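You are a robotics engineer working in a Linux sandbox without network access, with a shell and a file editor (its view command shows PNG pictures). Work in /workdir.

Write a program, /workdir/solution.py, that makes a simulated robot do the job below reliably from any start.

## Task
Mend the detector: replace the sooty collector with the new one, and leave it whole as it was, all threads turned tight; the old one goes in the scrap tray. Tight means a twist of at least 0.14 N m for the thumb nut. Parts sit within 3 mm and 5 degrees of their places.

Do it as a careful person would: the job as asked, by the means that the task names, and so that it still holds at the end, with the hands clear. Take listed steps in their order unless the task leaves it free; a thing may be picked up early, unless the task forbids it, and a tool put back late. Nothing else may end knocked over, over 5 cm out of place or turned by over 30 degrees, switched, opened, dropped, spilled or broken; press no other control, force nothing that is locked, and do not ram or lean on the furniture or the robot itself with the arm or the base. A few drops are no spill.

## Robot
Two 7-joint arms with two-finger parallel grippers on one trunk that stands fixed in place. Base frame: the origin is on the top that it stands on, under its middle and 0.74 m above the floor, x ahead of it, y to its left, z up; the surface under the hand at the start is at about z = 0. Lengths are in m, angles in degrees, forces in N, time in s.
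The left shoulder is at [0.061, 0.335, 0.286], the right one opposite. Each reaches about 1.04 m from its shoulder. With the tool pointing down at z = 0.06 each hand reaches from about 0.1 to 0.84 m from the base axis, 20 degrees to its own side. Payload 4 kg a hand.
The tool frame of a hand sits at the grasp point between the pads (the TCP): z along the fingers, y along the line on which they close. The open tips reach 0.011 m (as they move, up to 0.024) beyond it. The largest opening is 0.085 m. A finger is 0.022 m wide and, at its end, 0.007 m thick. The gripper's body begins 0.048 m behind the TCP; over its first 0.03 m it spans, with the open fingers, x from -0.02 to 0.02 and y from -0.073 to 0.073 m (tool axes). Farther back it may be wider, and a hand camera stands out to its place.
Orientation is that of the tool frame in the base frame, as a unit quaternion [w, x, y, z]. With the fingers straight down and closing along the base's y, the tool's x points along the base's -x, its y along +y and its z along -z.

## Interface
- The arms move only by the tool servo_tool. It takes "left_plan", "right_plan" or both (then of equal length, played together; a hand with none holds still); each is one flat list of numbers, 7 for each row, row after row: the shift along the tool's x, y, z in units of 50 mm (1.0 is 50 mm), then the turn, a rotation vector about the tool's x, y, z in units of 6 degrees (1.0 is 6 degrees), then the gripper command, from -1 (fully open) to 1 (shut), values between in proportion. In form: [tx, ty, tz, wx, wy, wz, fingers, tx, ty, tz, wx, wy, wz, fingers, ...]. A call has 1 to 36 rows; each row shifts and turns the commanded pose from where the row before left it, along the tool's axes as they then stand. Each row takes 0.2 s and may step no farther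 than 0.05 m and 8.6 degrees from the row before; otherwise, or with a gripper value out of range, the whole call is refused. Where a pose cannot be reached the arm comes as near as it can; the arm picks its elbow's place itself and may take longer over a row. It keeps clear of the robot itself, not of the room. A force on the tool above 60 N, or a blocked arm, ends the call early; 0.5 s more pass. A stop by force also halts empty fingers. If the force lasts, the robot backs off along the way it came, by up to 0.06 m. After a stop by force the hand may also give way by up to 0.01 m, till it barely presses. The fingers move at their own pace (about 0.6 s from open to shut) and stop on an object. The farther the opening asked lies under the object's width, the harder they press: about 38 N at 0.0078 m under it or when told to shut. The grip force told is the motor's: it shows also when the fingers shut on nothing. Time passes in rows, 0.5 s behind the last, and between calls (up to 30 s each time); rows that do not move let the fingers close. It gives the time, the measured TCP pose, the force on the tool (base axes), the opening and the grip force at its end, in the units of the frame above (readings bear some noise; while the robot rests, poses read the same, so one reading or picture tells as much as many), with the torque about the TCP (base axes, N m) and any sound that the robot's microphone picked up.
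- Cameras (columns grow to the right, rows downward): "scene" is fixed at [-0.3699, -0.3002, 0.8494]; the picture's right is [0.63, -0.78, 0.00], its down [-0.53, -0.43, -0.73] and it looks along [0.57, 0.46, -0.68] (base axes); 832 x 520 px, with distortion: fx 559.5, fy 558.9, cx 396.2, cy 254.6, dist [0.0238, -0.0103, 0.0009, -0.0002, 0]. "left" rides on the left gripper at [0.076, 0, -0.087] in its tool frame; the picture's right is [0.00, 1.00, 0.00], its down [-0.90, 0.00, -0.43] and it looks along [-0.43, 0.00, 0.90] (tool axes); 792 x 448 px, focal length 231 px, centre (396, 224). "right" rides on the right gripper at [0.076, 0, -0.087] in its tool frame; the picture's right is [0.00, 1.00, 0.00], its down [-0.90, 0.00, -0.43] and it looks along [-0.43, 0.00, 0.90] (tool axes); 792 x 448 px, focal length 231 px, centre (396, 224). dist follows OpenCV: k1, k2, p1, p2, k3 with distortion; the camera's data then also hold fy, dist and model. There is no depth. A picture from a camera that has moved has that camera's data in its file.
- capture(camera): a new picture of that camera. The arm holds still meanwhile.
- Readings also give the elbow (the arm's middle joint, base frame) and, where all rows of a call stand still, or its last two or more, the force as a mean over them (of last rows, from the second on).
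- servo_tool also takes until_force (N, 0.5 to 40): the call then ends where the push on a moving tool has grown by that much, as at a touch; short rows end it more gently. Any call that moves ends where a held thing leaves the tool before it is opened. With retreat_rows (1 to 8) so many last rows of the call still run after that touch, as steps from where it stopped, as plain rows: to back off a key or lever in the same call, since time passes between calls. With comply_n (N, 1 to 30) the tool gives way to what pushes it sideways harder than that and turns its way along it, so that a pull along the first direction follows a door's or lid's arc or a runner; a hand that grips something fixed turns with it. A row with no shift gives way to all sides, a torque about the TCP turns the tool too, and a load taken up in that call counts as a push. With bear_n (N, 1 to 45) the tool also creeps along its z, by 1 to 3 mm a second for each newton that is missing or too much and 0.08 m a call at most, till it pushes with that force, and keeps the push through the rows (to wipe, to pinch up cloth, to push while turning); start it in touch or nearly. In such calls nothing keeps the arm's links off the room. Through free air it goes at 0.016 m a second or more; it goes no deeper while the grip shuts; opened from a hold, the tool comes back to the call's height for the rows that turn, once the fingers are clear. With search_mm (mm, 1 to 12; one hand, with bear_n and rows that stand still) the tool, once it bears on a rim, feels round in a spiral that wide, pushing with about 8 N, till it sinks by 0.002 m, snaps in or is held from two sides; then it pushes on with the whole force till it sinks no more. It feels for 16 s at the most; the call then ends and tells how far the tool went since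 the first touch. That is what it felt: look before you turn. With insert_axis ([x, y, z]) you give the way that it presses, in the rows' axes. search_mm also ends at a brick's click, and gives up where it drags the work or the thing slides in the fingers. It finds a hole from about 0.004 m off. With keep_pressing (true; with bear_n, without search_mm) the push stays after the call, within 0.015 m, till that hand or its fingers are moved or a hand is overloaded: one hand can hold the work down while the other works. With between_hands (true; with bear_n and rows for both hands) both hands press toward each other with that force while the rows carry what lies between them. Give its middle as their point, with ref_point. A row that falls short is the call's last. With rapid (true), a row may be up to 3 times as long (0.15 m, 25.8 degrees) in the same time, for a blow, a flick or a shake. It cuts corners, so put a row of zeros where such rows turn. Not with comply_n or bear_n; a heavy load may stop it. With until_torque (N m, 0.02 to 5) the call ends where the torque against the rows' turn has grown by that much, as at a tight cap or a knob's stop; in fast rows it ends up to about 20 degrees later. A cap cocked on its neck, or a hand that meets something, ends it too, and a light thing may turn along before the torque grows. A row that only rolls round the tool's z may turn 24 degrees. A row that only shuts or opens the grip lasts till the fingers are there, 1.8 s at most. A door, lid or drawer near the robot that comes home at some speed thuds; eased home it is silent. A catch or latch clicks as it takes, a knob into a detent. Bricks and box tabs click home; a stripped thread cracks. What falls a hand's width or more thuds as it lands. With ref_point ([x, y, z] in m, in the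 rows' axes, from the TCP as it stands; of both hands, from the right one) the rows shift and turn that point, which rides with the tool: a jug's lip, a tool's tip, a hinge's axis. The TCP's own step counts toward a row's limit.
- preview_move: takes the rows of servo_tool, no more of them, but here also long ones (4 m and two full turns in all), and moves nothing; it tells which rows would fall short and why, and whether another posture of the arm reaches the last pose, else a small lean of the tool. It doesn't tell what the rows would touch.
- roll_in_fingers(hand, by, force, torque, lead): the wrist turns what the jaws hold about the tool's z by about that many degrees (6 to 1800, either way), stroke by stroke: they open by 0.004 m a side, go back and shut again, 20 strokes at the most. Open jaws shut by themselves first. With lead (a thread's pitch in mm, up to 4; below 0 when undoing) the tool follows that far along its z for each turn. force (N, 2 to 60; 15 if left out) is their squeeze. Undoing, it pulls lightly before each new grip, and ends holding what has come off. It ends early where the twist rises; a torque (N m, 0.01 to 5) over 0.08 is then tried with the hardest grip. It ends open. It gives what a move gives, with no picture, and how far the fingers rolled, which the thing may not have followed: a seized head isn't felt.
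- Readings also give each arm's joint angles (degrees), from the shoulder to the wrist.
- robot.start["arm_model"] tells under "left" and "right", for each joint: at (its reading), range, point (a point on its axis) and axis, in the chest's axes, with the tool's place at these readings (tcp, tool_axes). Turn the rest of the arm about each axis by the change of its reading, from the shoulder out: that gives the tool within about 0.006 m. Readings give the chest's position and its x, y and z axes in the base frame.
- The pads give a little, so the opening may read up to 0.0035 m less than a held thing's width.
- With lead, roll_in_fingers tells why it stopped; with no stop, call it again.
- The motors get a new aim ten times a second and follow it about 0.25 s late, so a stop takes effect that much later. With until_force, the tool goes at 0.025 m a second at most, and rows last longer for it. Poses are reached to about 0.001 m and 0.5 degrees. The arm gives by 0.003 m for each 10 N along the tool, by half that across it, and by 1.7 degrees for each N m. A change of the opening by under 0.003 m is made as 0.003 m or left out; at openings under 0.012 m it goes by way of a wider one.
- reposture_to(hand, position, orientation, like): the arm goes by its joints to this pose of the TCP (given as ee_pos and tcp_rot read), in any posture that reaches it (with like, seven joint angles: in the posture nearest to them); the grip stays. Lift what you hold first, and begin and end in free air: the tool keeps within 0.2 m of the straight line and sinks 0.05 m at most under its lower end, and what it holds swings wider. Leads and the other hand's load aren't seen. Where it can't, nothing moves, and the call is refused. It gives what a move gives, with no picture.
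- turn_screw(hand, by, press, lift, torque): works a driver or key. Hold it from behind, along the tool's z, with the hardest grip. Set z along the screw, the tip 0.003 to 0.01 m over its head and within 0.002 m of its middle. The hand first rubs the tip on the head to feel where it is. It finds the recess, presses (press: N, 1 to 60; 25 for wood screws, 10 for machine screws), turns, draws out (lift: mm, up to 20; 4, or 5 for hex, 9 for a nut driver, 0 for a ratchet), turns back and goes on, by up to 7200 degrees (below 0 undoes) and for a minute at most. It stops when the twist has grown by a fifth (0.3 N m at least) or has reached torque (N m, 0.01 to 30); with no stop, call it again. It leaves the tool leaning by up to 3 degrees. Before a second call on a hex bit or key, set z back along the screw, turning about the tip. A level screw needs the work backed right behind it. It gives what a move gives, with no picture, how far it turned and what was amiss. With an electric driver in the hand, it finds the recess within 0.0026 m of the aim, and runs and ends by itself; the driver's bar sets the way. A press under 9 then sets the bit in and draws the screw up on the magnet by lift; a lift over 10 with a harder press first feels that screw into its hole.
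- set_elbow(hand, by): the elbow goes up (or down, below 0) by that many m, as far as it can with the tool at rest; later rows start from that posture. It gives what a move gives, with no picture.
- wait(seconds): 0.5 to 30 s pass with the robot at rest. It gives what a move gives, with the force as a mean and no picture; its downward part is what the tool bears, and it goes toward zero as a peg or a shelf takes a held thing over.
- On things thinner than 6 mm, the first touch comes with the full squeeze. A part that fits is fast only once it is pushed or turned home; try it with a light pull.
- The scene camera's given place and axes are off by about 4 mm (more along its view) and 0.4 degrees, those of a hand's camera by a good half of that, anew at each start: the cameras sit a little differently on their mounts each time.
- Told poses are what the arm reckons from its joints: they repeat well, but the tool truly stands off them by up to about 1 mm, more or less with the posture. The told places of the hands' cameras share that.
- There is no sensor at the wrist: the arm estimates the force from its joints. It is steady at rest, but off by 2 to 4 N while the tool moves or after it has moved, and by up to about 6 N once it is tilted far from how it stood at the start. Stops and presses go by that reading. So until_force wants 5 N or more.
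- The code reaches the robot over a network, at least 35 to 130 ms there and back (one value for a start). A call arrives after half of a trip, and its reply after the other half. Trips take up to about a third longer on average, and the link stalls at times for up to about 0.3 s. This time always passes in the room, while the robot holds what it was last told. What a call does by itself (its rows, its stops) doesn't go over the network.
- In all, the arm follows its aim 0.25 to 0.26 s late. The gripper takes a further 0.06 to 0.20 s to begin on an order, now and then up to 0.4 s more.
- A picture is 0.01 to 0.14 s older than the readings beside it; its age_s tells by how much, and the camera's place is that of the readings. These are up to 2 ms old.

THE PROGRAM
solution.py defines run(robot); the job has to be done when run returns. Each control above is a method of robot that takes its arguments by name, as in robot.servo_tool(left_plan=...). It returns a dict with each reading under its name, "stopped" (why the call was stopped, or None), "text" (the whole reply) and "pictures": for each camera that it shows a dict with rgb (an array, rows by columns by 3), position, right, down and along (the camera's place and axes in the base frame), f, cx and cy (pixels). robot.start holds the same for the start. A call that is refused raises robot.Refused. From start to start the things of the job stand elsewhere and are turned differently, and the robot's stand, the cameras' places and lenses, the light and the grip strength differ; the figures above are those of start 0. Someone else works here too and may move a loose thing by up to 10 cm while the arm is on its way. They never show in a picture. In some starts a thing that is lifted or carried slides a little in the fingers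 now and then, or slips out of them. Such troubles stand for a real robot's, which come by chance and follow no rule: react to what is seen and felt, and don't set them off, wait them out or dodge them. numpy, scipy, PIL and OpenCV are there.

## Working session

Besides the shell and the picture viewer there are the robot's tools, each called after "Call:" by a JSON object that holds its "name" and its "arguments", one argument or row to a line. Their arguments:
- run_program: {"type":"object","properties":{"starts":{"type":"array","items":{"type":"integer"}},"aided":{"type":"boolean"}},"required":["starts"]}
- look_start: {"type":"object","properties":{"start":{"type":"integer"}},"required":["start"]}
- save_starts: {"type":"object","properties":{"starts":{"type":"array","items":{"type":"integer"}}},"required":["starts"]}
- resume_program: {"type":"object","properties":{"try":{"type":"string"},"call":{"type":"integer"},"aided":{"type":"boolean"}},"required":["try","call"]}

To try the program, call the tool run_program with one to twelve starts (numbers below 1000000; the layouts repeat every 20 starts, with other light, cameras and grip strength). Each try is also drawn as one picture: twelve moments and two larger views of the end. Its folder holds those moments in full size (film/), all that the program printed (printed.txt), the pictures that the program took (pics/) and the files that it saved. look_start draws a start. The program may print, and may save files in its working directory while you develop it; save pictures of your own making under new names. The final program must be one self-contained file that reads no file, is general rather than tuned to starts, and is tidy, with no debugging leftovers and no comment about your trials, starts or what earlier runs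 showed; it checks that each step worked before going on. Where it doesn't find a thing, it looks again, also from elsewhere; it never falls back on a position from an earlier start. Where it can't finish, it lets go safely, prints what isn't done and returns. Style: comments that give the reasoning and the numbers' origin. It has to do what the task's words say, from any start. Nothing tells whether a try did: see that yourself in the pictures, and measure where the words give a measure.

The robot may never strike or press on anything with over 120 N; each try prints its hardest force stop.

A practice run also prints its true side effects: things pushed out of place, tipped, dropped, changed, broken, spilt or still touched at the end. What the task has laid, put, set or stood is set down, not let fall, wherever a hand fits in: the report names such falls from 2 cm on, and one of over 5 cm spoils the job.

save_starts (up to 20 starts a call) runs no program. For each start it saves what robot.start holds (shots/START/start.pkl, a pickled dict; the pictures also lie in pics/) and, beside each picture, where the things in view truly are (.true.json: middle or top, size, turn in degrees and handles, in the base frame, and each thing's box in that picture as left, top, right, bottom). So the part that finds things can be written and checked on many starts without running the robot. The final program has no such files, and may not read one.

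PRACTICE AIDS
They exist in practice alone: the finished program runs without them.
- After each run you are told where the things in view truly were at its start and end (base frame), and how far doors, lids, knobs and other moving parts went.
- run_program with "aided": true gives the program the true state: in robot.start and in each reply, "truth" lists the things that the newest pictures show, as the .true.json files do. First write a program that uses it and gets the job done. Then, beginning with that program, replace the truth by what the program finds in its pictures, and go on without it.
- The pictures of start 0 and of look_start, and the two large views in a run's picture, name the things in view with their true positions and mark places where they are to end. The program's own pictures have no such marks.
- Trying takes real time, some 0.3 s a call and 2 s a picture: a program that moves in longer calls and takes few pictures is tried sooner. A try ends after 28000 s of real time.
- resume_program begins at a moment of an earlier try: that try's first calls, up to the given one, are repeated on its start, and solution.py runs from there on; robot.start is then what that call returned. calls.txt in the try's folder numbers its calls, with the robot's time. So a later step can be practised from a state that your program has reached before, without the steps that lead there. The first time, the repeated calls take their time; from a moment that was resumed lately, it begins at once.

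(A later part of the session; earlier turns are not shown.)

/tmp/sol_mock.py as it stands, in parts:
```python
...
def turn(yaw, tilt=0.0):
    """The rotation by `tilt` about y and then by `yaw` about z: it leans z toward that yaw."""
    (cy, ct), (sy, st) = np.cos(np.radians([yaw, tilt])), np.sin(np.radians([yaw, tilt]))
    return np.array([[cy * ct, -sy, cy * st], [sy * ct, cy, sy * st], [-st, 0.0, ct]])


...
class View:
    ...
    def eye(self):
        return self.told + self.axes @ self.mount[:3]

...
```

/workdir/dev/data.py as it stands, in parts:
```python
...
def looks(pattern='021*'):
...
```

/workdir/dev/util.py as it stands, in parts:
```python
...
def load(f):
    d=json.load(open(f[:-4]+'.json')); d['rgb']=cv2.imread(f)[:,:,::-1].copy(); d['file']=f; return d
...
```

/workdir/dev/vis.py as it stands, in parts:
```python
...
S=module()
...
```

```bash
cd /workdir && cut -c1-170 runs/023_start2/log.txt | grep -v "twist\|= feel 0.128" | sed -n '151,225p'; echo ......; cut -c1-170 runs/023_start15/log.txt | sed -n '/STEP fitting the new/,$p' | head -60
```

```text
          T new c[0.182, -0.018, 0.022]y170.0t0 detec[0.129, -0.052, 0.033]y121.0t0 clamp[0.259, -0.148, 0.005]y-60.0t0 thumb[0.035, 0.091, 0.007]y-137.0t0 thumb[0.052, 0
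193 t=398 > carry new collector f
193 t=398   > take new collector 0.000
196 t=404     = approach -> O(0.0 [0.1840 -0.0172 0.0390 0.0 0.0] t0) 
198 t=406     = locate -> ((0.437 [0.1840 -0.0172 0.0000 0.0 0.0])) 
198 t=406     = fit -> ([0.1836 -0.0175 0.0000 0.0 0.0] 0.802) 
198 t=406     = sight -> True new collector [0.1836 -0.0175 0.0000 0.0 0.0] 
          T new c[0.182, -0.018, 0.022]y170.0t0 
200 t=409     = feel 0.039 -> False 38.700 
202 t=410     = fit -> ([0.1837 -0.0176 0.0000 -0.0 0.0] 0.821) 
202 t=410     = reach_for -> (O(0.0 [0.1836 -0.0175 0.0390 0.0 0.0] t0) True) new collector [0.1837 -0.0176 0.0000 -0.0 0.0] 
204 t=412     = grip -> None 15.700 [-0.0001 0.0000 0.0391] 0.001 0.000 True 
205 t=414     = feel 0.073 -> False 73.100 
205 t=414   > fit_on [0.1394 0.1355 0.0480] list49
207 t=418     = approach -> O(0.0 [0.1392 0.1355 0.0991 0.0 0.0] t0) 
209 t=419     = fit -> ([0.1385 0.1359 0.0936 0.2 0.0] 0.853) 
209 t=419     = load_has_slid -> False [0.1384 0.1352 0.0936 0.2 -0.0] 
          T new c[0.137, 0.136, 0.116]y170.0t0 
212 t=423     = feel 0.082 7.000 -> True 87.200 
214 t=424     = fit -> ([0.1393 0.1363 0.0481 -0.3 0.0] 0.811) 
214 t=424     = load_has_slid -> False [0.1392 0.1358 0.0481 -0.3 -0.0] 
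          T new c[0.138, 0.136, 0.07]y177.0t0 
214 t=424   < fit_on -> True 
216 t=427 STEP fitting the insulator ring
          T insul[0.138, 0.136, 0.049]y-91.0t0 new c[0.138, 0.136, 0.07]y178.0t0 insul[0.002, 0.204, 0.007]y148.0t0 detec[0.129, -0.052, 0.033]y121.0t0 clamp[0.259, -0.14
216 t=427 > carry insulator ring f
216 t=427   > take insulator ring 0.000
219 t=435     = approach -> O(0.0 [0.0022 0.2039 0.0260 -179.9 0.0] t0) 
221 t=436     = locate -> ((0.716 [0.0032 0.2049 0.0000 0.0 0.0])) 
221 t=436     = fit -> ([0.0038 0.2051 0.0000 -179.9 0.0] 0.865) 
221 t=436     = sight -> True insulator ring [0.0038 0.2051 0.0000 -179.9 0.0] 
          T insul[0.002, 0.204, 0.007]y148.0t0 
223 t=440     = feel 0.026 -> False 26.100 
225 t=441     = fit -> ([0.0035 0.2049 -0.0007 -179.9 0.0] 0.771) 
225 t=441     = reach_for -> (O(0.0 [0.0038 0.2051 0.0260 -179.9 0.0] t0) True) insulator ring [0.0035 0.2049 -0.0007 -179.9 0.0] 
227 t=443     = grip -> None 29.700 [-0.0006 0.0000 0.0271] -0.000 0.000 True 
228 t=444     = feel 0.044 -> False 43.800 
228 t=444   > fit_on [0.1394 0.1355 0.0590] list49
230 t=450     = approach -> O(0.0 [0.1390 0.1360 0.1231 -59.9 -0.0] t0) 
232 t=451     = fit -> ([0.1412 0.1340 0.1128 -59.7 0.0] 0.720) 
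232 t=451     = load_has_slid -> True [0.1395 0.1348 0.1128 -59.7 -0.1] 
          T insul[0.138, 0.136, 0.049]y-91.0t0 insul[0.14, 0.134, 0.12]y-89.0t0 
232 t=451   < fit_on -> False 
232 t=451   > park 0.000
234 t=458     = approach -> O(1.3 [0.0026 0.2040 0.0271 -180.0 -0.0] t0) 
235 t=460     = feel 0.012 -> True 26.400 
237 t=462     = set_down [0.0026 0.2040 0.0271 -180.0 -0.0] -> None [0.0031 0.2045 0.0765 -180.3 0.1] 
237 t=462   > take insulator ring 0.000
240 t=465     = approach -> O(0.0 [0.0020 0.2043 0.0260 -180.3 0.0] t0) 
242 t=466     = locate -> ((0.728 [0.0020 0.2053 0.0000 0.0 0.0])) 
242 t=466     = fit -> ([0.0020 0.2053 -0.0000 -180.3 0.0] 0.938) 
242 t=466     = sight -> True insulator ring [0.0020 0.2053 -0.0000 -180.3 0.0] 
          T insul[0.001, 0.204, 0.007]y151.0t0 
244 t=470     = feel 0.026 -> False 26.100 
246 t=471     = fit -> ([0.0019 0.2052 -0.0002 -180.3 0.0] 0.771) 
246 t=471     = reach_for -> (O(0.0 [0.0020 0.2053 0.0260 -180.3 0.0] t0) True) insulator ring [0.0019 0.2052 -0.0002 -180.3 0.0] 
248 t=473     = grip -> None 29.200 [0.0003 0.0000 0.0266] 0.229 0.000 True 
249 t=475     = feel 0.044 -> False 43.500 
249 t=475   > fit_on [0.1394 0.1355 0.0590] list49
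251 t=480     = approach -> O(0.0 [0.1396 0.1351 0.1226 -59.9 0.2] t0) 
253 t=481     = fit -> ([0.1429 0.1341 0.1127 -59.7 0.0] 0.701) 
253 t=481     = load_has_slid -> True [0.1404 0.1359 0.1127 -59.7 -0.2] 
          T insul[0.138, 0.136, 0.049]y-91.0t0 insul[0.141, 0.135, 0.122]y-86.0t0 
253 t=481   < fit_on -> False 
253 t=481   > park 0.000
255 t=488     = approach -> O(1.3 [0.0016 0.2040 0.0266 -180.0 0.2] t0) 
256 t=490     = feel 0.012 -> True 23.900 
258 t=493     = set_down [0.0016 0.2040 0.0266 -180.0 0.2] -> None [0.0015 0.2045 0.0746 -180.2 0.1] 
258 t=493   > take insulator ring 0.000
260 t=494     = approach -> O(0.0 [0.0010 0.2042 0.0260 -180.2 0.0] t0) 
262 t=495     = locate -> ((0.723 [0.0020 0.2052 0.0000 0.0 0.0])) 
262 t=495     = fit -> ([0.0020 0.2050 -0.0000 -180.2 0.0] 0.896) 
262 t=495     = sight -> True insulator ring [0.0020 0.2050 -0.0000 -180.2 0.0] 
          T insul[0.0, 0.204, 0.007]y154.0t0 
264 t=499     = feel 0.026 -> False 25.000 
......
269 t=494 STEP fitting the new collector
          T insul[0.038, 0.135, 0.049]y-90.0t0 new c[0.162, 0.089, 0.022]y103.0t0 insul[0.114, 0.203, 0.007]y-92.0t0 detec[0.112, 0.027, 0.033]y0.0t0 clamp[0.145, -0.086,
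269 t=494 > carry new collector f
269 t=494   > take new collector 0.000
272 t=504     = approach -> O(0.7 [0.1628 0.0881 0.0390 15.0 0.0] t0) 
274 t=505     = locate -> ((0.533 [0.1628 0.0891 0.0000 0.0 0.0])) 
274 t=505     = fit -> ([0.1629 0.0892 0.0000 0.0 0.0] 0.792) 
274 t=505     = sight -> True new collector [0.1629 0.0892 0.0000 0.0 0.0] 
          T new c[0.162, 0.089, 0.022]y103.0t0 
276 t=509     = feel 0.039 -> False 38.900 
278 t=510     = fit -> ([0.1629 0.0889 0.0002 0.0 0.0] 0.844) 
278 t=510     = reach_for -> (O(0.7 [0.1629 0.0892 0.0390 15.0 0.0] t0) True) new collector [0.1629 0.0889 0.0002 0.0 0.0] 
280 t=512     = grip -> None 16.000 [0.0005 0.0000 0.0391] -0.242 0.000 True 
281 t=514     = feel 0.073 -> False 73.700 
281 t=514   > fit_on [0.0377 0.1338 0.0480] list49
283 t=518     = approach -> O(0.0 [0.0381 0.1339 0.0991 15.0 -0.2] t0) 
285 t=519     = fit -> ([0.0394 0.1329 0.0931 0.1 0.0] 0.906) 
285 t=519     = load_has_slid -> True [0.0389 0.1340 0.0931 0.1 0.0] 
          T new c[0.039, 0.133, 0.115]y103.0t0 
285 t=519   < fit_on -> False 
285 t=519   > park 0.000
287 t=523     = approach -> O(0.8 [0.1303 0.1238 0.0391 -30.0 -0.2] t0) 
288 t=526     = feel 0.024 -> True 39.500 
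290 t=528     = set_down [0.1303 0.1238 0.0391 -30.0 -0.2] -> None [0.1303 0.1229 0.0898 -30.3 -0.2] 
290 t=528   > take new collector 0.000
293 t=532     = approach -> O(0.0 [0.1300 0.1237 0.0390 -45.1 0.0] t0) 
295 t=533     > search sooty collector
295 t=533       = leads -> () 
297 t=538       = approach -> O(0.0 [0.0181 -0.1639 0.2200 -30.0 0.0] t0) 
299 t=539       = locate -> list10 
299 t=539       = leads -> ([0.0177 -0.1637 0.0040 0.0 0.0] [0.1697 -0.1617 0.0000 0.0 0.0] [0.1697 -0.1777 0.0000 0.0 0.0]) 
301 t=546       = approach -> O(0.8 [0.0177 -0.1637 0.1080 -90.0 -15.0] t0) 
304 t=547          preview right hand would fall short: row 3, 4 (row 3: joint 4 at its end (1 is at the shoulder); s hort by 0.002 m and 22.0 degrees; another posture of
306 t=547          preview right hand would fall short: row 3, 4, 5 (row 3: joint 4 at its end (1 is at the shoulder) ; short by 0.022 m and 23.0 degrees; another posture
307 t=547          preview right hand would fall short: row 3, 4, 5 (row 3: joint 4 at its end (1 is at the shoulder) ; short by 0.016 m and 8.0 degrees; another posture 
308 t=547          preview right hand would fall short: row 5, 6, 7, 8, 9 (row 5: joint 4 at its end (1 is at the sho ulder); short by 0.031 m and 10.0 degrees; another p
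310 t=552       = approach -> O(1.2 [0.0177 -0.1637 0.1680 0.0 0.0] t0) 
312 t=553       = locate -> ((0.632 [0.0187 -0.1637 0.0040 0.0 0.0])) 
312 t=553       = fit -> ([0.0185 -0.1642 0.0040 0.0 0.0] 0.827) 
312 t=553       = sight -> True sooty collector [0.0185 -0.1642 0.0040 0.0 0.0] 
          T sooty[0.019, -0.163, 0.026]y134.0t0 
314 t=558     = approach -> O(0.0 [0.1300 0.1237 0.0390 -45.1 0.0] t0) 
316 t=560     > search sooty collector
316 t=560       = leads -> () 
318 t=565       = approach -> O(0.0 [0.0185 -0.1642 0.2200 -30.0 0.0] t0) 
320 t=566       = locate -> list10 
320 t=566       = leads -> ([0.0174 -0.1643 0.0040 0.0 0.0] [0.1594 -0.1743 0.0000 0.0 0.0] [0.1754 -0.1783 0.0000 0.0 0.0]) 
322 t=572       = approach -> O(0.8 [0.0174 -0.1643 0.1080 -90.0 -15.0] t0) 
325 t=574          preview right hand would fall short: row 3, 4 (row 3: joint 4 at its end (1 is at the shoulder); s hort by 0.001 m and 23.0 degrees; another posture of
327 t=574          preview right hand would fall short: row 3, 4, 5 (row 3: joint 4 at its end (1 is at the shoulder) ; short by 0.023 m and 23.0 degrees; another posture
328 t=574          preview right hand would fall short: row 3, 4, 5 (row 3: joint 4 at its end (1 is at the shoulder) ; short by 0.016 m and 8.0 degrees; another posture 
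329 t=574          preview right hand would fall short: row 5, 6, 7, 8, 9 (row 5: joint 4 at its end (1 is at the sho ulder); short by 0.032 m and 10.0 degrees; another p
331 t=579       = approach -> O(1.2 [0.0174 -0.1643 0.1680 0.0 0.0] t0) 
333 t=580       = locate -> ((0.659 [0.0184 -0.1643 0.0040 0.0 0.0])) 
333 t=580       = fit -> ([0.0183 -0.1639 0.0040 0.0 0.0] 0.783) 
333 t=580       = sight -> True sooty collector [0.0183 -0.1639 0.0040 0.0 0.0] 
          T sooty[0.019, -0.163, 0.026]y134.0t0 
335 t=585     = approach -> O(0.0 [0.1300 0.1237 0.0390 -45.1 0.0] t0) 
337 t=586     > search sooty collector
337 t=586       = leads -> () 
```

```bash
cd /workdir && cat > /tmp/t5.py <<'EOF'
import sys; sys.path.insert(0,'/workdir/dev')
from vis import *
L=looks('023_start2')
for s in L:
    if s['n']<195 or s['n']>300: continue
    p=s['pose']; R=S.turn(p[3],180+p[4]); cam=R.T@(s['told']-p[:3]); j=json.load(open(s['file'][:-4]+'.json'))
    print(s['n'],os.path.basename(s['file']),p.round(4).tolist(),'cam in hand',(cam*1000).round(1),j.get('age_s'),round(s['opening']*1000,1))
EOF
python /tmp/t5.py; sed -n '228,234p' runs/023_start2/calls.txt | cut -c1-200
```

```text
198 234_right.png [0.1834, -0.0174, 0.0899, 0.2292, 0.0007] cam in hand [ 74.5   0.9 -86.5] 0.021 33.5
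202 239_right.png [0.1836, -0.0179, 0.0391, 0.2294, -0.2294] cam in hand [ 74.4   0.3 -86.9] 0.022 33.5
209 246_right.png [0.1383, 0.1352, 0.1327, 0.2292, -0.0002] cam in hand [ 74.4   0.5 -86.7] 0.047 15.7
214 251_right.png [0.1391, 0.1358, 0.0872, -0.3438, 0.0007] cam in hand [ 74.3   0.2 -86.6] 0.035 15.1
221 259_right.png [0.003, 0.2046, 0.0757, -180.1145, 0.1145] cam in hand [ 76.9  -0.3 -86.7] 0.023 47.3
225 263_right.png [0.0041, 0.2048, 0.0265, -180.1146, -0.0001] cam in hand [ 76.9  -0.5 -86.6] 0.024 47.3
232 270_right.png [0.1391, 0.1354, 0.1399, -59.7456, -0.0994] cam in hand [ 75.3   0.8 -86.6] 0.032 29.7
242 281_right.png [0.0018, 0.2038, 0.0763, -180.3429, -0.4577] cam in hand [ 77.   -0.9 -86.5] 0.045 47.3
246 285_right.png [0.0015, 0.2059, 0.0265, -180.3435, 0.2288] cam in hand [ 76.9  -0.4 -86.7] 0.046 47.3
253 292_right.png [0.1405, 0.1356, 0.1393, -59.7456, 0.0] cam in hand [ 75.6   1.4 -86.6] 0.038 29.2
262 302_right.png [0.001, 0.2036, 0.0755, -180.2292, 0.1146] cam in hand [ 77.1  -0.4 -86.6] 0.035 47.3
266 306_right.png [0.0011, 0.2054, 0.0255, -180.2291, 0.1144] cam in hand [ 76.9  -0.6 -87. ] 0.046 47.3
273 313_right.png [0.1401, 0.135, 0.1368, -59.9024, -0.2138] cam in hand [ 75.4   1.4 -87. ] 0.024 29.2
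282 323_right.png [0.0019, 0.2043, 0.0752, -180.2292, 0.0011] cam in hand [ 77.1  -1.7 -86.7] 0.044 47.3
286 327_right.png [0.0023, 0.2058, 0.0261, -180.2296, -0.1155] cam in hand [ 76.6  -0.1 -86.6] 0.039 47.3
293 334_right.png [0.1396, 0.1355, 0.1385, -60.0014, -0.0992] cam in hand [ 75.4   1.  -86.3] 0.05 29.2
228 444.5 s servo_tool
229 444.9 s preview_move
230 450.3 s servo_tool
231 451.3 s wait
232 451.4 s capture
233 452.4 s preview_move
234 457.8 s servo_tool
```

```bash
cd /workdir && cat > /tmp/t5.py <<'EOF'
import sys; sys.path.insert(0,'/workdir/dev')
from vis import *
from scipy.spatial.transform import Rotation as Rot
from scipy.optimize import least_squares
for run in ['023_start2','023_start10','023_start15','023_start19','021_start2','021_start4','021_start7']:
    L=looks(run); 
    if not L: continue
    Rs=[S.turn(s['pose'][3],180+s['pose'][4]) for s in L]; d=np.array([s['told']-s['pose'][:3] for s in L])
    A=np.vstack([np.c_[R,np.eye(3)[:,:2]] for R in Rs]); x=np.linalg.lstsq(A,d.ravel(),rcond=None)[0]; r=(A@x-d.ravel()).reshape(-1,3)
    A0=A[:,:3]; x0=np.linalg.lstsq(A0,d.ravel(),rcond=None)[0]; r0=(A0@x0-d.ravel()).reshape(-1,3)
    C=[]
    for s in L:
        j=json.load(open(s['file'][:-4]+'.json')); C.append(Rot.from_matrix(np.array([j['right'],j['down'],j['along']]).T))
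    M0=(Rot.from_matrix(Rs[0]).inv()*C[0])
    def res(v,w=1): return np.concatenate([(c.inv()*Rot.from_rotvec(w*np.r_[v[3:5],0])*Rot.from_matrix(R)*M0*Rot.from_rotvec(v[:3])).as_rotvec(degrees=True) for c,R in zip(C,Rs)])
    f=least_squares(res,np.zeros(5)); f0=least_squares(lambda v:res(v,0),np.zeros(5))
    print(run,len(L),'m',(x[:3]*1000).round(1),'w',(x[3:]*1000).round(2),'rms',(r.std(0)*1000).round(2),'without',(r0.std(0)*1000).round(2),'| rot w',np.degrees(f.x[3:]).round(2),'rms',f.fun.std().round(3),'without',f0.fun.std().round(3),'mount',(L[-1]['mount'][:3]*1000).round(1),np.degrees(L[-1]['mount'][3:]).round(2))
EOF
python /tmp/t5.py; cat runs/023_start2/pics/234_right.json; grep -h "truly\|calibrate" runs/023_start*/log.txt | cut -c1-150
```

```text
023_start2 57 m [ 75.7  -0.  -86.7] w [1.28 0.54] rms [0.22 0.28 0.18] without [0.36 0.41 0.18] | rot w [ 0.04 -0.03] rms 0.113 without 0.116 mount [ 0.2 -0.3 -1.9] [-0.09  0.08  0.03]
023_start10 68 m [ 75.7   0.1 -86.8] w [-0.56  1.06] rms [0.27 0.19 0.15] without [0.3  0.19 0.15] | rot w [-0.07 -0.06] rms 0.101 without 0.115 mount [1.2 0.8 1.2] [-0.16  0.01  0.  ]
023_start15 42 m [ 75.6   0.  -86.7] w [-0.17 -1.37] rms [0.21 0.23 0.14] without [0.43 0.47 0.14] | rot w [-0.04 -0.04] rms 0.091 without 0.095 mount [ 1.5  1.7 -2.7] [0.11 0.29 0.13]
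023_start19 65 m [ 75.7   0.1 -87.4] w [-0.13 -0.39] rms [0.25 0.24 0.15] without [0.25 0.26 0.15] | rot w [0.01 0.02] rms 0.093 without 0.094 mount [ 0.3  0.6 -3.4] [-0.08  0.16  0.07]
021_start2 9 m [ 75.7   0.1 -86.8] w [1.28 0.48] rms [0.18 0.16 0.13] without [0.33 0.29 0.13] | rot w [ 0.03 -0.03] rms 0.088 without 0.09 mount [ 0.3 -0.5 -1.9] [-0.16  0.06  0.03]
021_start4 33 m [ 75.7  -0.1 -86.8] w [-0.17  0.96] rms [0.23 0.24 0.18] without [0.44 0.32 0.18] | rot w [-0.09 -0.07] rms 0.11 without 0.124 mount [-0.4  0.   5.8] [0.03 0.76 0.06]
021_start7 27 m [ 75.7   0.1 -86.8] w [0.85 0.97] rms [0.26 0.22 0.15] without [0.42 0.47 0.15] | rot w [ 0.07 -0.02] rms 0.105 without 0.112 mount [-1.   1.1 -3.4] [0.23 0.19 0.11]
{"position": [0.1089, -0.0168, 0.1764], "right": [-0.0043, 1.0, -0.0048], "down": [0.9023, 0.0059, 0.4311], "along": [0.4311, -0.0024, -0.9023], "f": 230.9, "cx": 396.0, "cy": 224.0, "age_s": 0.021}21 t=31 = calibrate -> ([0.1374 0.1357 0.1376 0.2 0.1 0.2] 0.790) 
21 t=31 = calibrate -> ([0.0378 0.0839 0.0376 0.2 0.0 0.1] 0.882) 
21 t=32 = calibrate -> ([0.0617 -0.1853 0.0620 -0.1 0.1 -0.1] 0.881) 
21 t=31 = calibrate -> ([0.1395 0.0855 0.1393 0.2 0.1 0.1] 0.904) 
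```

```bash
cd /workdir && cut -c1-150 runs/023_start10/log.txt | sed -n '/> search new/,/STEP taking off the first/p' | grep -v "locate -> list\|approach"; cut -c1-150 runs/023_start10/log.txt | sed -n '/STEP fitting the new/,$p' | grep "slid\|fit_on\|grip\|search" | head -12; echo; cut -c1-170 runs/023_start19/log.txt | sed -n '/STEP fitting the new/,$p' | grep -v "approach\|locate\|twist\|> take\|sight" | head -120
```

```text
21 t=31 > search new collector (V V V V V)
21 t=31   = leads -> ([0.0442 -0.1057 0.0000 0.0 0.0] [0.0467 -0.1039 0.0000 0.0 0.0] [0.1687 0.1261 0.0300 0.0 0.0] [0.1367 0.1041 0.0000 0.0 0.0]) c
29 t=56   = locate -> ((0.464 [0.0452 -0.1047 0.0000 0.0 0.0])) 
29 t=56   = fit -> ([0.0449 -0.1044 0.0000 0.0 0.0] 0.427) 
29 t=56   = sight -> True new collector [0.0449 -0.1044 0.0000 0.0 0.0] 
          T new c[0.045, -0.105, 0.022]y128.0t0 
29 t=56 STEP taking off the first nut
486 t=786     = grip -> None 16.000 [-0.0031 0.0000 0.0402] 6.124 0.000 False 
487 t=789   > fit_on [0.1375 0.1857 0.0480] list49
487 t=789   < fit_on -> False 
505 t=819     = grip -> None 16.000 [0.0009 0.0000 0.0394] -0.081 0.000 True 
506 t=821   > fit_on [0.1375 0.1857 0.0480] list49
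510 t=829     = load_has_slid -> True [0.1372 0.1862 0.0929 0.2 0.1] 
510 t=829   < fit_on -> False 
526 t=854     = grip -> None 16.000 [-0.0008 0.0000 0.0390] 0.162 0.000 True 
527 t=856   > fit_on [0.1375 0.1857 0.0480] list49
531 t=864     = load_has_slid -> True [0.1374 0.1854 0.0923 -0.3 0.3] 
531 t=864   < fit_on -> False 
547 t=888     = grip -> None 16.000 [-0.0004 0.0000 0.0399] -0.081 0.000 False 

244 t=455 STEP fitting the new collector
          T new c[0.148, 0.03, 0.022]y59.0t0 detec[0.21, -0.195, 0.033]y90.0t0 clamp[0.21, -0.036, 0.005]y90.0t0 thumb[0.177, -0.133, 0.007]y-165.0t0 thumb[0.144, -0.069,
244 t=455 > carry new collector f
248 t=462     = fit -> ([0.1481 0.0295 0.0000 0.0 0.0] 0.615) 
          T new c[0.148, 0.03, 0.022]y59.0t0 
250 t=466     = feel 0.039 -> False 39.000 
252 t=467     = fit -> ([0.1479 0.0298 0.0007 0.0 0.0] 0.675) 
252 t=467     = reach_for -> (O(0.0 [0.1481 0.0295 0.0390 0.0 0.0] t0) True) new collector [0.1479 0.0298 0.0007 0.0 0.0] 
254 t=469     = grip -> None 16.100 [0.0008 0.0000 0.0384] -0.114 0.000 True 
255 t=471     = feel 0.073 -> False 73.800 
255 t=471   > fit_on [0.0618 -0.1353 0.0480] list49
259 t=476     = fit -> ([0.0615 -0.1353 0.0922 -0.1 0.0] 0.688) 
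259 t=476     = load_has_slid -> False [0.0617 -0.1353 0.0922 -0.1 -0.1] 
          T new c[0.062, -0.135, 0.114]y60.0t0 
262 t=480     = feel 0.081 7.000 -> True 87.000 
264 t=482     = fit -> ([0.0615 -0.1362 0.0486 -0.1 0.0] 0.750) 
264 t=482     = load_has_slid -> False [0.0613 -0.1359 0.0486 -0.1 -0.1] 
          T new c[0.062, -0.136, 0.07]y60.0t0 
264 t=482   < fit_on -> True 
266 t=484 STEP fitting the insulator ring
          T insul[0.062, -0.136, 0.049]y91.0t0 new c[0.062, -0.136, 0.07]y60.0t0 insul[0.144, -0.245, 0.007]y-179.0t0 detec[0.21, -0.195, 0.033]y90.0t0 clamp[0.21, -0.036
266 t=484 > carry insulator ring f
271 t=494     = fit -> ([0.1445 -0.2450 0.0000 180.3 0.0] 0.927) 
          T insul[0.144, -0.245, 0.007]y-179.0t0 
273 t=497     = feel 0.026 -> False 25.900 
275 t=498     = fit -> ([0.1444 -0.2450 -0.0003 180.3 0.0] 0.917) 
275 t=498     = reach_for -> (O(0.0 [0.1445 -0.2450 0.0260 180.3 0.0] t0) True) insulator ring [0.1444 -0.2450 -0.0003 180.3 0.0] 
277 t=500     = grip -> None 29.200 [0.0008 0.0000 0.0263] 0.343 0.000 True 
278 t=502     = feel 0.043 -> False 43.700 
278 t=502   > fit_on [0.0618 -0.1353 0.0590] list49
282 t=509     = fit -> ([0.0622 -0.1361 0.1130 90.0 0.0] 0.786) 
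282 t=509     = load_has_slid -> False [0.0627 -0.1355 0.1130 90.0 -0.3] 
          T insul[0.062, -0.136, 0.049]y91.0t0 insul[0.063, -0.135, 0.12]y90.0t1 
285 t=515     = feel 0.080 7.000 -> True 84.500 
287 t=516     = fit -> ([0.0612 -0.1354 0.0582 89.7 0.0] 0.455) 
287 t=516     = load_has_slid -> False [0.0615 -0.1352 0.0582 89.7 0.1] 
          T insul[0.062, -0.135, 0.049]y90.0t0 insul[0.061, -0.135, 0.066]y89.0t0 
287 t=516   < fit_on -> True 
289 t=519 STEP fitting the chimney
          T insul[0.062, -0.135, 0.049]y90.0t0 new c[0.062, -0.135, 0.07]y59.0t0 insul[0.061, -0.135, 0.066]y90.0t0 detec[0.21, -0.195, 0.033]y90.0t0 clamp[0.21, -0.036, 
289 t=519 > carry chimney f
294 t=524     = fit -> ([0.2100 -0.1954 -0.0000 90.0 0.0] 0.760) 
          T detec[0.21, -0.195, 0.033]y90.0t0 
296 t=528     = feel 0.058 -> False 57.200 
298 t=529     = fit -> ([0.2100 -0.1953 0.0004 90.0 0.0] 0.802) 
298 t=529     = reach_for -> (O(0.0 [0.2100 -0.1954 0.0580 90.0 0.0] t0) True) chimney [0.2100 -0.1953 0.0004 90.0 0.0] 
300 t=532     = grip -> None 28.100 [-0.0011 0.0000 0.0577] 0.324 0.000 True 
301 t=534     = feel 0.095 -> False 94.200 
301 t=534   > fit_on [0.0618 -0.1353 0.0500] list49
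305 t=538     = fit -> ([0.0614 -0.1350 0.1321 90.0 0.0] 0.844) 
305 t=538     = load_has_slid -> False [0.0620 -0.1352 0.1321 90.0 0.0] 
          T detec[0.062, -0.135, 0.165]y90.0t0 
308 t=546     = feel 0.103 7.000 -> True 107.900 
310 t=547     = fit -> ([0.0614 -0.1353 0.0502 89.8 0.0] 0.854) 
310 t=547     = load_has_slid -> False [0.0617 -0.1353 0.0502 89.8 -0.2] 
          T detec[0.062, -0.135, 0.083]y90.0t0 
310 t=547   < fit_on -> True 
312 t=549 STEP fitting the clamp plate
          T new c[0.062, -0.135, 0.07]y59.0t0 detec[0.062, -0.135, 0.083]y90.0t0 clamp[0.21, -0.036, 0.005]y90.0t0 thumb[0.177, -0.133, 0.007]y-165.0t0 thumb[0.144, -0.06
312 t=549 > carry clamp plate f
317 t=555     = fit -> ([0.2095 -0.0354 -0.0000 89.7 0.0] 1.000) 
          T clamp[0.21, -0.036, 0.005]y90.0t0 
319 t=558     = feel 0.024 -> False 25.300 
321 t=559     = fit -> ([0.2096 -0.0349 -0.0004 89.7 0.0] 0.934) 
321 t=559     = reach_for -> (O(0.0 [0.2095 -0.0354 0.0245 89.7 0.0] t0) True) clamp plate [0.2096 -0.0349 -0.0004 89.7 0.0] 
323 t=562     = grip -> None 42.100 [-0.0009 0.0000 0.0258] 0.162 0.000 True 
324 t=564     = feel 0.040 -> False 40.000 
324 t=564   > fit_on [0.0618 -0.1353 0.0800] ((0 -270.162) (3 -90.162) (0 89.838) (3 269.838) (0 449.838))
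328 t=568     = fit -> ([0.0612 -0.1342 0.1339 89.7 0.0] 0.853) 
328 t=568     = load_has_slid -> False [0.0616 -0.1347 0.1339 89.7 0.2] 
          T clamp[0.061, -0.135, 0.139]y90.0t0 
331 t=575     = feel 0.101 7.000 -> True 105.500 
333 t=576     = fit -> ([0.0610 -0.1349 0.0797 90.0 0.0] 0.868) 
333 t=576     = load_has_slid -> False [0.0614 -0.1353 0.0797 90.0 0.0] 
          T clamp[0.061, -0.136, 0.085]y90.0t0 
333 t=576   < fit_on -> True 
335 t=578 STEP screwing on the first nut
          T new c[0.062, -0.135, 0.07]y59.0t0 detec[0.062, -0.135, 0.083]y90.0t0 clamp[0.061, -0.136, 0.085]y90.0t0 thumb[0.177, -0.133, 0.007]y-165.0t0 thumb[0.144, -0.0
335 t=578 > carry first thumb nut f
340 t=584     = fit -> ([0.1766 -0.1332 -0.0000 60.0 0.0] 0.906) 
          T thumb[0.177, -0.133, 0.007]y-165.0t0 thumb[0.144, -0.069, 0.007]y-162.0t0 
342 t=587     = feel 0.026 -> False 26.900 
344 t=588     = fit -> ([0.1765 -0.1332 0.0005 60.0 0.0] 0.917) 
344 t=588     = reach_for -> (O(0.0 [0.1766 -0.1332 0.0265 60.0 0.0] t0) True) first thumb nut [0.1765 -0.1332 0.0005 60.0 0.0] 
346 t=591     = grip -> None 21.200 [0.0000 0.0000 0.0267] -0.085 0.000 True 
347 t=592     = feel 0.044 -> False 43.700 
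347 t=592   > sweep [0.0617 -0.1853]
348 t=592   < sweep -> ([0.0617 -0.1853 0.1225 231.8 0.0] 94.000) 
348 t=592   > fit_on [0.0617 -0.1853 0.0960] ((0 231.796))
352 t=601     = fit -> ([0.0610 -0.1864 0.1183 231.8 0.0] 0.958) 
352 t=601     = load_has_slid -> False [0.0615 -0.1854 0.1183 231.8 -0.2] 
          T thumb[0.061, -0.186, 0.125]y7.0t0 thumb[0.144, -0.069, 0.007]y-162.0t0 
355 t=604     = feel 0.118 7.000 -> True 123.700 
357 t=605     = fit -> ([0.0618 -0.1855 0.0978 231.8 0.0] 0.969) 
357 t=605     = load_has_slid -> False [0.0616 -0.1855 0.0978 231.8 0.1] 
          T thumb[0.062, -0.185, 0.104]y7.0t0 thumb[0.144, -0.069, 0.007]y-162.0t0 
357 t=605   < fit_on -> True 
357 t=605   > tighten [0.0617 -0.1853 0.1225 231.8 0.0] 94.000
374    reply ['stopped in row 5 (left hand): the torque grew by the amount asked; the commanded pose is now the measured one']
398    reply ['stopped in row 2 (left hand): the torque grew by the amount asked; the commanded pose is now the measured one']
412    reply ['stopped in row 4 (left hand): the torque grew by the amount asked; the commanded pose is now the measured one']
432    reply ['stopped in row 2 (left hand): the torque grew by the amount asked; the commanded pose is now the measured one']
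441 t=827   > search first thumb nut
441 t=827     = leads -> () 
449 t=839     = fit -> ([0.0620 -0.1851 0.0900 0.0 0.0] 0.969) 
          T thumb[0.062, -0.185, 0.097]y167.0t0 thumb[0.144, -0.069, 0.007]y-162.0t0 
449 t=839     > unscrew first thumb nut
449 t=839       > sweep [0.0617 -0.1853 0.0900 89.8 0.0]
450 t=839       < sweep -> ([0.0617 -0.1853 0.1225 49.3 0.0] 94.000) 
457 t=849       = feel 0.122 -> False 122.800 
457 t=849       = reach_for -> (O(0.0 [0.0617 -0.1853 0.1225 -44.7 0.0] t0) False) first thumb nut [0.0617 -0.1853 0.0900 89.8 0.0] 
459 t=853       = feel 0.129 -> True 123.400 
462 t=859       = feel 0.129 -> True 122.600 
465 t=865       = feel 0.129 -> True 122.400 
468 t=871       = feel 0.129 -> True 122.400 
471 t=876       = feel 0.129 -> True 122.900 
474 t=882       = feel 0.129 -> False 123.200 
475    reply ['stopped in row 4 (left hand): the held thing left the tool; the commanded pose is now the measured one']
475 t=883     ! feel Lost 
475 t=883   ! take Lost 
```

```bash
cd /workdir && cut -c1-190 runs/023_start19/log.txt | sed -n '/> tighten/,$p' | grep -v "locate\|> take" | head -150 | awk 'NR<52 || NR>62' | cut -c1-170 | head -110; cut -c1-150 runs/023_start19/log.txt | sed -n '/STEP taking off the first/,/STEP taking off the clamp/p' | grep -c twist
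```

```text
357 t=605   > tighten [0.0617 -0.1853 0.1225 231.8 0.0] 94.000
358 t=607     = twist 94.000 -> 93.997  21.200 (-0.040 -0.210 0.040) 
360 t=613     = twist 94.000 -> 94.406  21.200 (0.020 -0.200 -0.030) 
362 t=618     = twist 94.000 -> 94.254  21.600 (0.170 -0.190 -0.020) 
364 t=623     = twist 94.000 -> 94.304  22.100 (0.120 -0.230 0.100) 
366 t=628     = twist 94.000 -> 94.619  22.100 (0.210 -0.020 -0.130) 
368 t=633     = twist 94.000 -> 94.156  21.200 (0.560 0.000 0.060) 
370 t=639     = twist 94.000 -> 94.156  21.200 (0.100 0.110 0.010) 
372 t=644     = twist 94.000 -> 94.408  21.200 (0.400 0.050 -0.060) 
374    reply ['stopped in row 5 (left hand): the torque grew by the amount asked; the commanded pose is now the measured one']
374 t=649     = twist 94.000 -> 69.092 stopped in row 5 (left hand): the torque grew by the amount asked; the commanded pose is n 21.200 (-0.110 0.140 -0.080) 
376 t=656     = twist 80 5 -> 80.079  22.100 (-0.070 -0.020 -0.150) 
378 t=660     = twist 94.000 -> 94.507  21.200 (-0.160 0.090 -0.010) 
380 t=665     = twist 94.000 -> 94.769  21.600 (0.080 -0.130 -0.040) 
382 t=670     = twist 94.000 -> 94.301  21.600 (0.200 0.090 0.040) 
384 t=676     = twist 94.000 -> 94.302  21.600 (0.180 0.120 0.030) 
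386 t=681     = twist 94.000 -> 94.155  21.200 (0.340 -0.090 -0.060) 
388 t=686     = twist 94.000 -> 94.408  21.200 (0.270 -0.060 -0.020) 
390 t=692     = twist 94.000 -> 93.790  21.200 (0.150 0.050 0.000) 
392 t=698     = twist 94.000 -> 94.007  21.200 (0.000 0.190 0.130) 
394 t=705     = twist 94.000 -> 93.900  21.200 (0.200 0.140 0.020) 
396 t=711     = twist 94.000 -> 94.414  21.200 (0.080 0.220 -0.100) 
398    reply ['stopped in row 2 (left hand): the torque grew by the amount asked; the commanded pose is now the measured one']
398 t=715     = twist 94.000 -> 7.651 stopped in row 2 (left hand): the torque grew by the amount asked; the commanded pose is n 21.200 (-0.110 0.070 0.020) 
400 t=721     = twist 80 5 -> 80.045  21.600 (-0.120 0.000 -0.110) 
402 t=726     = twist 94.000 -> 94.770  21.600 (0.170 -0.260 -0.110) 
404 t=731     = twist 94.000 -> 94.046  21.200 (0.240 -0.050 0.060) 
406 t=736     = twist 94.000 -> 94.152  21.600 (0.290 -0.100 -0.030) 
408 t=741     = twist 94.000 -> 94.255  21.600 (0.200 0.020 0.010) 
410 t=747     = twist 94.000 -> 94.306  21.200 (0.320 -0.090 0.090) 
412    reply ['stopped in row 4 (left hand): the torque grew by the amount asked; the commanded pose is now the measured one']
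412 t=753     = twist 94.000 -> 43.326 stopped in row 4 (left hand): the torque grew by the amount asked; the commanded pose is n 21.200 (-0.010 0.140 0.010) 
414 t=759     = twist 80 5 -> 80.663  22.100 (-0.150 0.110 0.030) 
416 t=764     = twist 94.000 -> 94.666  21.600 (0.040 -0.120 -0.040) 
418 t=769     = twist 94.000 -> 94.300  21.600 (0.030 -0.110 -0.060) 
420 t=774     = twist 94.000 -> 94.255  22.100 (-0.010 0.010 -0.130) 
422 t=779     = twist 94.000 -> 94.152  22.100 (-0.060 -0.050 -0.050) 
424 t=784     = twist 94.000 -> 94.413  21.200 (0.330 0.040 0.050) 
426 t=789     = twist 94.000 -> 94.255  21.200 (0.280 0.300 0.030) 
428 t=795     = twist 94.000 -> 94.045  21.200 (0.340 0.050 0.030) 
430 t=801     = twist 94.000 -> 93.900  21.200 (0.110 0.150 -0.010) 
432    reply ['stopped in row 2 (left hand): the torque grew by the amount asked; the commanded pose is now the measured one']
432 t=805     = twist 94.000 -> 0.517 stopped in row 2 (left hand): the torque grew by the amount asked; the commanded pose is n 21.200 (-0.160 0.070 0.000) 
434 t=812     = twist 80 5 -> 80.191  21.200 (0.090 -0.040 0.180) 
436 t=816     = twist 94.000 -> 94.149  22.100 (0.170 -0.240 -0.060) 
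438 t=821     = twist 94.000 -> 94.765  21.600 (0.130 -0.040 0.030) 
441 t=827   > search first thumb nut
441 t=827     = leads -> () 
443 t=830     = approach -> O(0.0 [0.0617 -0.1853 0.1730 210.0 0.0] t0) 
447 t=838     = approach -> O(0.0 [0.0617 -0.1853 0.1730 30.0 0.0] t0) 
449 t=839     = fit -> ([0.0620 -0.1851 0.0900 0.0 0.0] 0.969) 
462 t=859       = feel 0.129 -> True 122.600 
464 t=863       = twist -94.000 -> -94.361  21.600 (-0.020 -0.200 0.100) 
465 t=865       = feel 0.129 -> True 122.400 
467 t=870       = twist -94.000 -> -94.317  21.200 (0.010 -0.070 -0.070) 
468 t=871       = feel 0.129 -> True 122.400 
470 t=875       = twist -94.000 -> -94.361  21.600 (-0.030 0.090 0.060) 
471 t=876       = feel 0.129 -> True 122.900 
473 t=881       = twist -94.000 -> -94.208  21.600 (0.170 0.030 -0.020) 
474 t=882       = feel 0.129 -> False 123.200 
475    reply ['stopped in row 4 (left hand): the held thing left the tool; the commanded pose is now the measured one']
475 t=883     ! feel Lost 
475 t=883   ! take Lost 
475 t=883   > search first thumb nut
475 t=883     = leads -> () 
477 t=886     = approach -> O(0.0 [0.0617 -0.1853 0.1730 30.0 0.0] t0) 
481 t=892     = approach -> O(0.0 [0.0617 -0.1853 0.1730 150.0 0.0] t0) 
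483 t=893     = fit -> ([0.0622 -0.1855 0.0930 0.0 0.0] 0.979) 
483 t=893     = sight -> True first thumb nut [0.0622 -0.1855 0.0930 0.0 0.0] 
          T thumb[0.062, -0.185, 0.099]y4.0t0 thumb[0.144, -0.069, 0.007]y-162.0t0 
483 t=893     > unscrew first thumb nut
483 t=893       > sweep [0.0617 -0.1853 0.0900 89.8 0.0]
484 t=893       < sweep -> ([0.0617 -0.1853 0.1225 230.9 0.0] 94.000) 
487 t=898       = approach -> O(0.0 [0.0617 -0.1853 0.1225 136.9 0.0] t0) 
491 t=902       = feel 0.122 -> False 122.700 
491 t=902       = reach_for -> (O(0.0 [0.0617 -0.1853 0.1225 136.9 0.0] t0) False) first thumb nut [0.0617 -0.1853 0.0900 89.8 0.0] 
492 t=906       = twist -94.000 -> -94.253  21.200 (0.060 -0.150 0.080) 
493 t=907       = feel 0.129 -> True 123.500 
495 t=912       = twist -94.000 -> -94.463  21.600 (-0.120 -0.120 -0.070) 
496 t=913       = feel 0.129 -> True 123.000 
498 t=918       = twist -94.000 -> -94.360  22.100 (-0.190 0.060 0.000) 
499 t=920       = feel 0.129 -> True 123.000 
501 t=925       = twist -94.000 -> -94.361  22.100 (-0.150 -0.310 -0.040) 
502 t=926       = feel 0.129 -> True 122.400 
504 t=931       = twist -94.000 -> -94.825  22.100 (-0.100 0.050 -0.040) 
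505 t=932       = feel 0.129 -> True 123.300 
507 t=937       = twist -94.000 -> -93.850  22.100 (0.170 -0.090 -0.080) 
508 t=938       = feel 0.129 -> True 123.200 
510 t=943       = twist -94.000 -> -94.104  21.600 (-0.070 -0.040 -0.020) 
511 t=944       = feel 0.129 -> False 123.200 
512    reply ['stopped in row 4 (left hand): the held thing left the tool; the commanded pose is now the measured one']
512 t=945     ! feel Lost 
512 t=945   ! take Lost 
512 t=945   > search first thumb nut
512 t=945     = leads -> () 
514 t=948     = approach -> O(0.0 [0.0617 -0.1853 0.1730 210.0 0.0] t0) 
518 t=956     = approach -> O(0.0 [0.0617 -0.1853 0.1730 30.0 0.0] t0) 
520 t=957     = fit -> ([0.0624 -0.1851 0.0930 0.0 0.0] 0.969) 
520 t=957     = sight -> True first thumb nut [0.0624 -0.1851 0.0930 0.0 0.0] 
          T thumb[0.062, -0.185, 0.101]y-53.0t0 thumb[0.144, -0.069, 0.007]y-162.0t0 
520 t=957     > unscrew first thumb nut
520 t=957       > sweep [0.0617 -0.1853 0.0900 89.8 0.0]
521 t=957       < sweep -> ([0.0617 -0.1853 0.1225 44.8 0.0] 94.000) 
524 t=964       = approach -> O(0.0 [0.0617 -0.1853 0.1225 -49.2 0.0] t0) 
528 t=968       = feel 0.122 -> False 122.500 
528 t=968       = reach_for -> (O(0.0 [0.0617 -0.1853 0.1225 -49.2 0.0] t0) False) first thumb nut [0.0617 -0.1853 0.0900 89.8 0.0] 
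529 t=970       = twist -94.000 -> -94.418  22.100 (0.080 -0.080 -0.010) 
530 t=972       = feel 0.129 -> True 123.000 
532 t=976       = twist -94.000 -> -94.362  22.100 (0.280 -0.120 0.030) 
533 t=977       = feel 0.129 -> False 123.500 
36
```

```bash
cd /workdir && cut -c1-170 runs/023_start19/log.txt | awk '$1>=533 || /^ /' | awk 'f||$1==533{f=1;print}' | grep -v "locate\|> take\|twist -\|feel 0.129 -> True\|sweep\|= fit \|preview" | head -90
```

```text
533 t=977       = feel 0.129 -> False 123.500 
534    reply ['stopped in row 4 (left hand): the held thing left the tool; the commanded pose is now the measured one']
534 t=979     ! feel Lost 
534 t=979   ! take Lost 
534 t=979   > search first thumb nut
534 t=979     = leads -> () 
536 t=981     = approach -> O(0.0 [0.0617 -0.1853 0.1730 30.0 0.0] t0) 
540 t=988     = approach -> O(0.0 [0.0617 -0.1853 0.1730 150.0 0.0] t0) 
542 t=989     = sight -> True first thumb nut [0.0623 -0.1857 0.0960 0.0 0.0] 
          T thumb[0.062, -0.185, 0.101]y135.0t0 thumb[0.144, -0.069, 0.007]y-162.0t0 
542 t=989     > unscrew first thumb nut
546 t=994       = approach -> O(0.0 [0.0617 -0.1853 0.1225 136.1 0.0] t0) 
550 t=998       = feel 0.122 -> False 122.200 
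550 t=998       = reach_for -> (O(0.0 [0.0617 -0.1853 0.1225 136.1 0.0] t0) False) first thumb nut [0.0617 -0.1853 0.0900 89.8 0.0] 
570 t=1037       = feel 0.129 -> False 128.300 
571 t=1039     = feel 0.145 -> False 144.700 
572 t=1039   > fit_on [0.0617 -0.1853 0.0960] ((0 225.964))
572 t=1039   < fit_on -> False 
572 t=1039   > park 0.000
574 t=1043     = approach -> O(0.3 [0.1620 -0.1480 0.0265 210.0 0.0] t0) 
575 t=1045     = feel 0.011 -> True 26.500 
577 t=1048     = set_down [0.1620 -0.1480 0.0265 210.0 0.0] -> None [0.1618 -0.1485 0.0768 209.5 0.1] 
579 t=1050     = approach -> O(0.0 [0.1612 -0.1474 0.0265 210.1 0.0] t0) 
581 t=1051     = sight -> True first thumb nut [0.1616 -0.1483 -0.0000 210.1 0.0] 
          T thumb[0.162, -0.148, 0.007]y52.0t0 thumb[0.144, -0.069, 0.007]y-162.0t0 
583 t=1055     = feel 0.026 -> False 27.000 
585 t=1056     = reach_for -> (O(0.0 [0.1616 -0.1483 0.0265 210.1 0.0] t0) True) first thumb nut [0.1618 -0.1486 0.0001 210.1 0.0] 
587 t=1058     = grip -> None 22.100 [0.0003 0.0000 0.0267] -0.554 0.000 True 
588 t=1060     = feel 0.043 -> False 43.400 
589 t=1060   > fit_on [0.0617 -0.1853 0.0960] ((0 227.118))
591 t=1063     = approach -> O(0.0 [0.0617 -0.1853 0.1297 227.1 -0.6] t0) 
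593 t=1064     = load_has_slid -> False [0.0615 -0.1861 0.1182 227.2 0.1] 
          T thumb[0.062, -0.186, 0.126]y69.0t2 thumb[0.144, -0.069, 0.007]y-162.0t0 
596 t=1068     = feel 0.118 7.000 -> True 122.200 
598 t=1069     = load_has_slid -> False [0.0615 -0.1854 0.0955 227.2 0.0] 
          T thumb[0.062, -0.185, 0.103]y67.0t0 thumb[0.144, -0.069, 0.007]y-162.0t0 
598 t=1069   < fit_on -> True 
598 t=1069   > tighten [0.0617 -0.1853 0.1225 227.1 0.0] 94.000
599 t=1071     = twist 94.000 -> 94.103  21.600 (-0.060 -0.050 -0.140) 
601 t=1076     = twist 94.000 -> 93.697  21.200 (0.010 -0.080 -0.170) 
603 t=1081     = twist 94.000 -> 94.209  21.600 (0.230 -0.240 0.060) 
605 t=1086     = twist 94.000 -> 94.210  21.600 (0.220 -0.030 0.100) 
607 t=1092     = twist 94.000 -> 94.212  21.200 (-0.010 0.020 -0.030) 
609 t=1098     = twist 94.000 -> 94.318  21.200 (0.210 -0.040 0.000) 
611    reply ['stopped in row 2 (left hand): the torque grew by the amount asked; the commanded pose is now the measured one']
611 t=1102     = twist 94.000 -> 12.846 stopped in row 2 (left hand): the torque grew by the amount asked; the commanded pose is n 21.200 (-0.030 0.030 -0.050) 
613 t=1109     = twist 80 5 -> 79.913  22.100 (-0.130 0.150 -0.030) 
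615 t=1114     = twist 94.000 -> 94.209  21.200 (0.020 -0.020 -0.060) 
617 t=1120     = twist 94.000 -> 94.315  21.600 (0.150 -0.090 0.080) 
619 t=1125     = twist 94.000 -> 94.575  21.600 (0.080 -0.160 -0.070) 
621 t=1130     = twist 94.000 -> 94.212  21.200 (0.290 0.080 0.020) 
623 t=1136     = twist 94.000 -> 93.911  21.200 (0.260 0.090 0.000) 
625 t=1141     = twist 94.000 -> 93.959  21.200 (0.160 0.200 -0.110) 
627 t=1147     = twist 94.000 -> 94.168  21.200 (0.280 0.260 0.090) 
629 t=1153     = twist 94.000 -> 94.423  21.200 (0.390 0.040 -0.030) 
631 t=1157     = twist 94.000 -> 94.680  21.200 (0.130 -0.020 -0.020) 
633 t=1163     = twist 94.000 -> 93.912  21.200 (0.250 0.270 -0.030) 
635 t=1168     = twist 94.000 -> 94.168  21.200 (0.220 0.260 -0.020) 
637 t=1175     = twist 94.000 -> 94.322  21.200 (0.100 -0.080 0.080) 
639 t=1181     = twist 94.000 -> 94.320  21.200 (0.250 -0.010 -0.060) 
641 t=1187     = twist 94.000 -> 93.808  21.200 (0.380 0.110 -0.050) 
643 t=1193     = twist 94.000 -> 94.170  21.200 (0.400 0.060 0.010) 
645 t=1199     = twist 94.000 -> 94.064  21.200 (0.380 0.190 0.010) 
647 t=1205     = twist 94.000 -> 93.957  21.200 (0.320 -0.020 -0.060) 
649 t=1210     = twist 94.000 -> 93.811  21.200 (0.380 0.040 0.030) 
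651 t=1216     = twist 94.000 -> 94.218  21.200 (0.260 0.010 -0.100) 
653 t=1222     = twist 94.000 -> 94.431  21.200 (0.630 -0.200 -0.010) 
655 t=1227     ! twist Lost 
655 t=1227   ! tighten Lost 
655 t=1227   > search first thumb nut
655 t=1227     = leads -> () 
657 t=1230     = approach -> O(0.0 [0.0617 -0.1853 0.1730 150.0 0.0] t0) 
661 t=1236     = approach -> O(0.0 [0.0617 -0.1853 0.1730 30.0 0.0] t0) 
663 t=1237     = sight -> True first thumb nut [0.0619 -0.1851 0.0930 0.0 0.0] 
          T thumb[0.062, -0.185, 0.1]y-110.0t0 thumb[0.144, -0.069, 0.007]y-162.0t0 
663 t=1237     > unscrew first thumb nut
667 t=1245       = approach -> O(0.0 [0.0617 -0.1853 0.1225 -93.3 0.0] t0) 
671 t=1250       = feel 0.122 -> False 122.100 
671 t=1250       = reach_for -> (O(0.0 [0.0617 -0.1853 0.1225 -93.3 0.0] t0) False) first thumb nut [0.0617 -0.1853 0.0900 89.8 0.0] 
691 t=1297       = feel 0.129 -> False 127.500 
692 t=1298     = feel 0.144 -> False 144.300 
693 t=1298   > fit_on [0.0617 -0.1853 0.0960] ((0 224.411))
693 t=1298   < fit_on -> False 
693 t=1298   > park 0.000
695 t=1303     = approach -> O(0.4 [0.1780 -0.1480 0.0265 60.0 0.0] t0) 
696 t=1305     = feel 0.011 -> True 27.500 
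698 t=1308     = set_down [0.1780 -0.1480 0.0265 60.0 0.0] -> None [0.1782 -0.1478 0.0778 60.1 -0.3] 
700 t=1310     = approach -> O(0.0 [0.1779 -0.1477 0.0265 60.1 0.0] t0) 
702 t=1311     = sight -> True first thumb nut [0.1776 -0.1482 -0.0000 60.1 0.0] 
          T thumb[0.178, -0.148, 0.007]y172.0t0 thumb[0.144, -0.069, 0.007]y-162.0t0 
```

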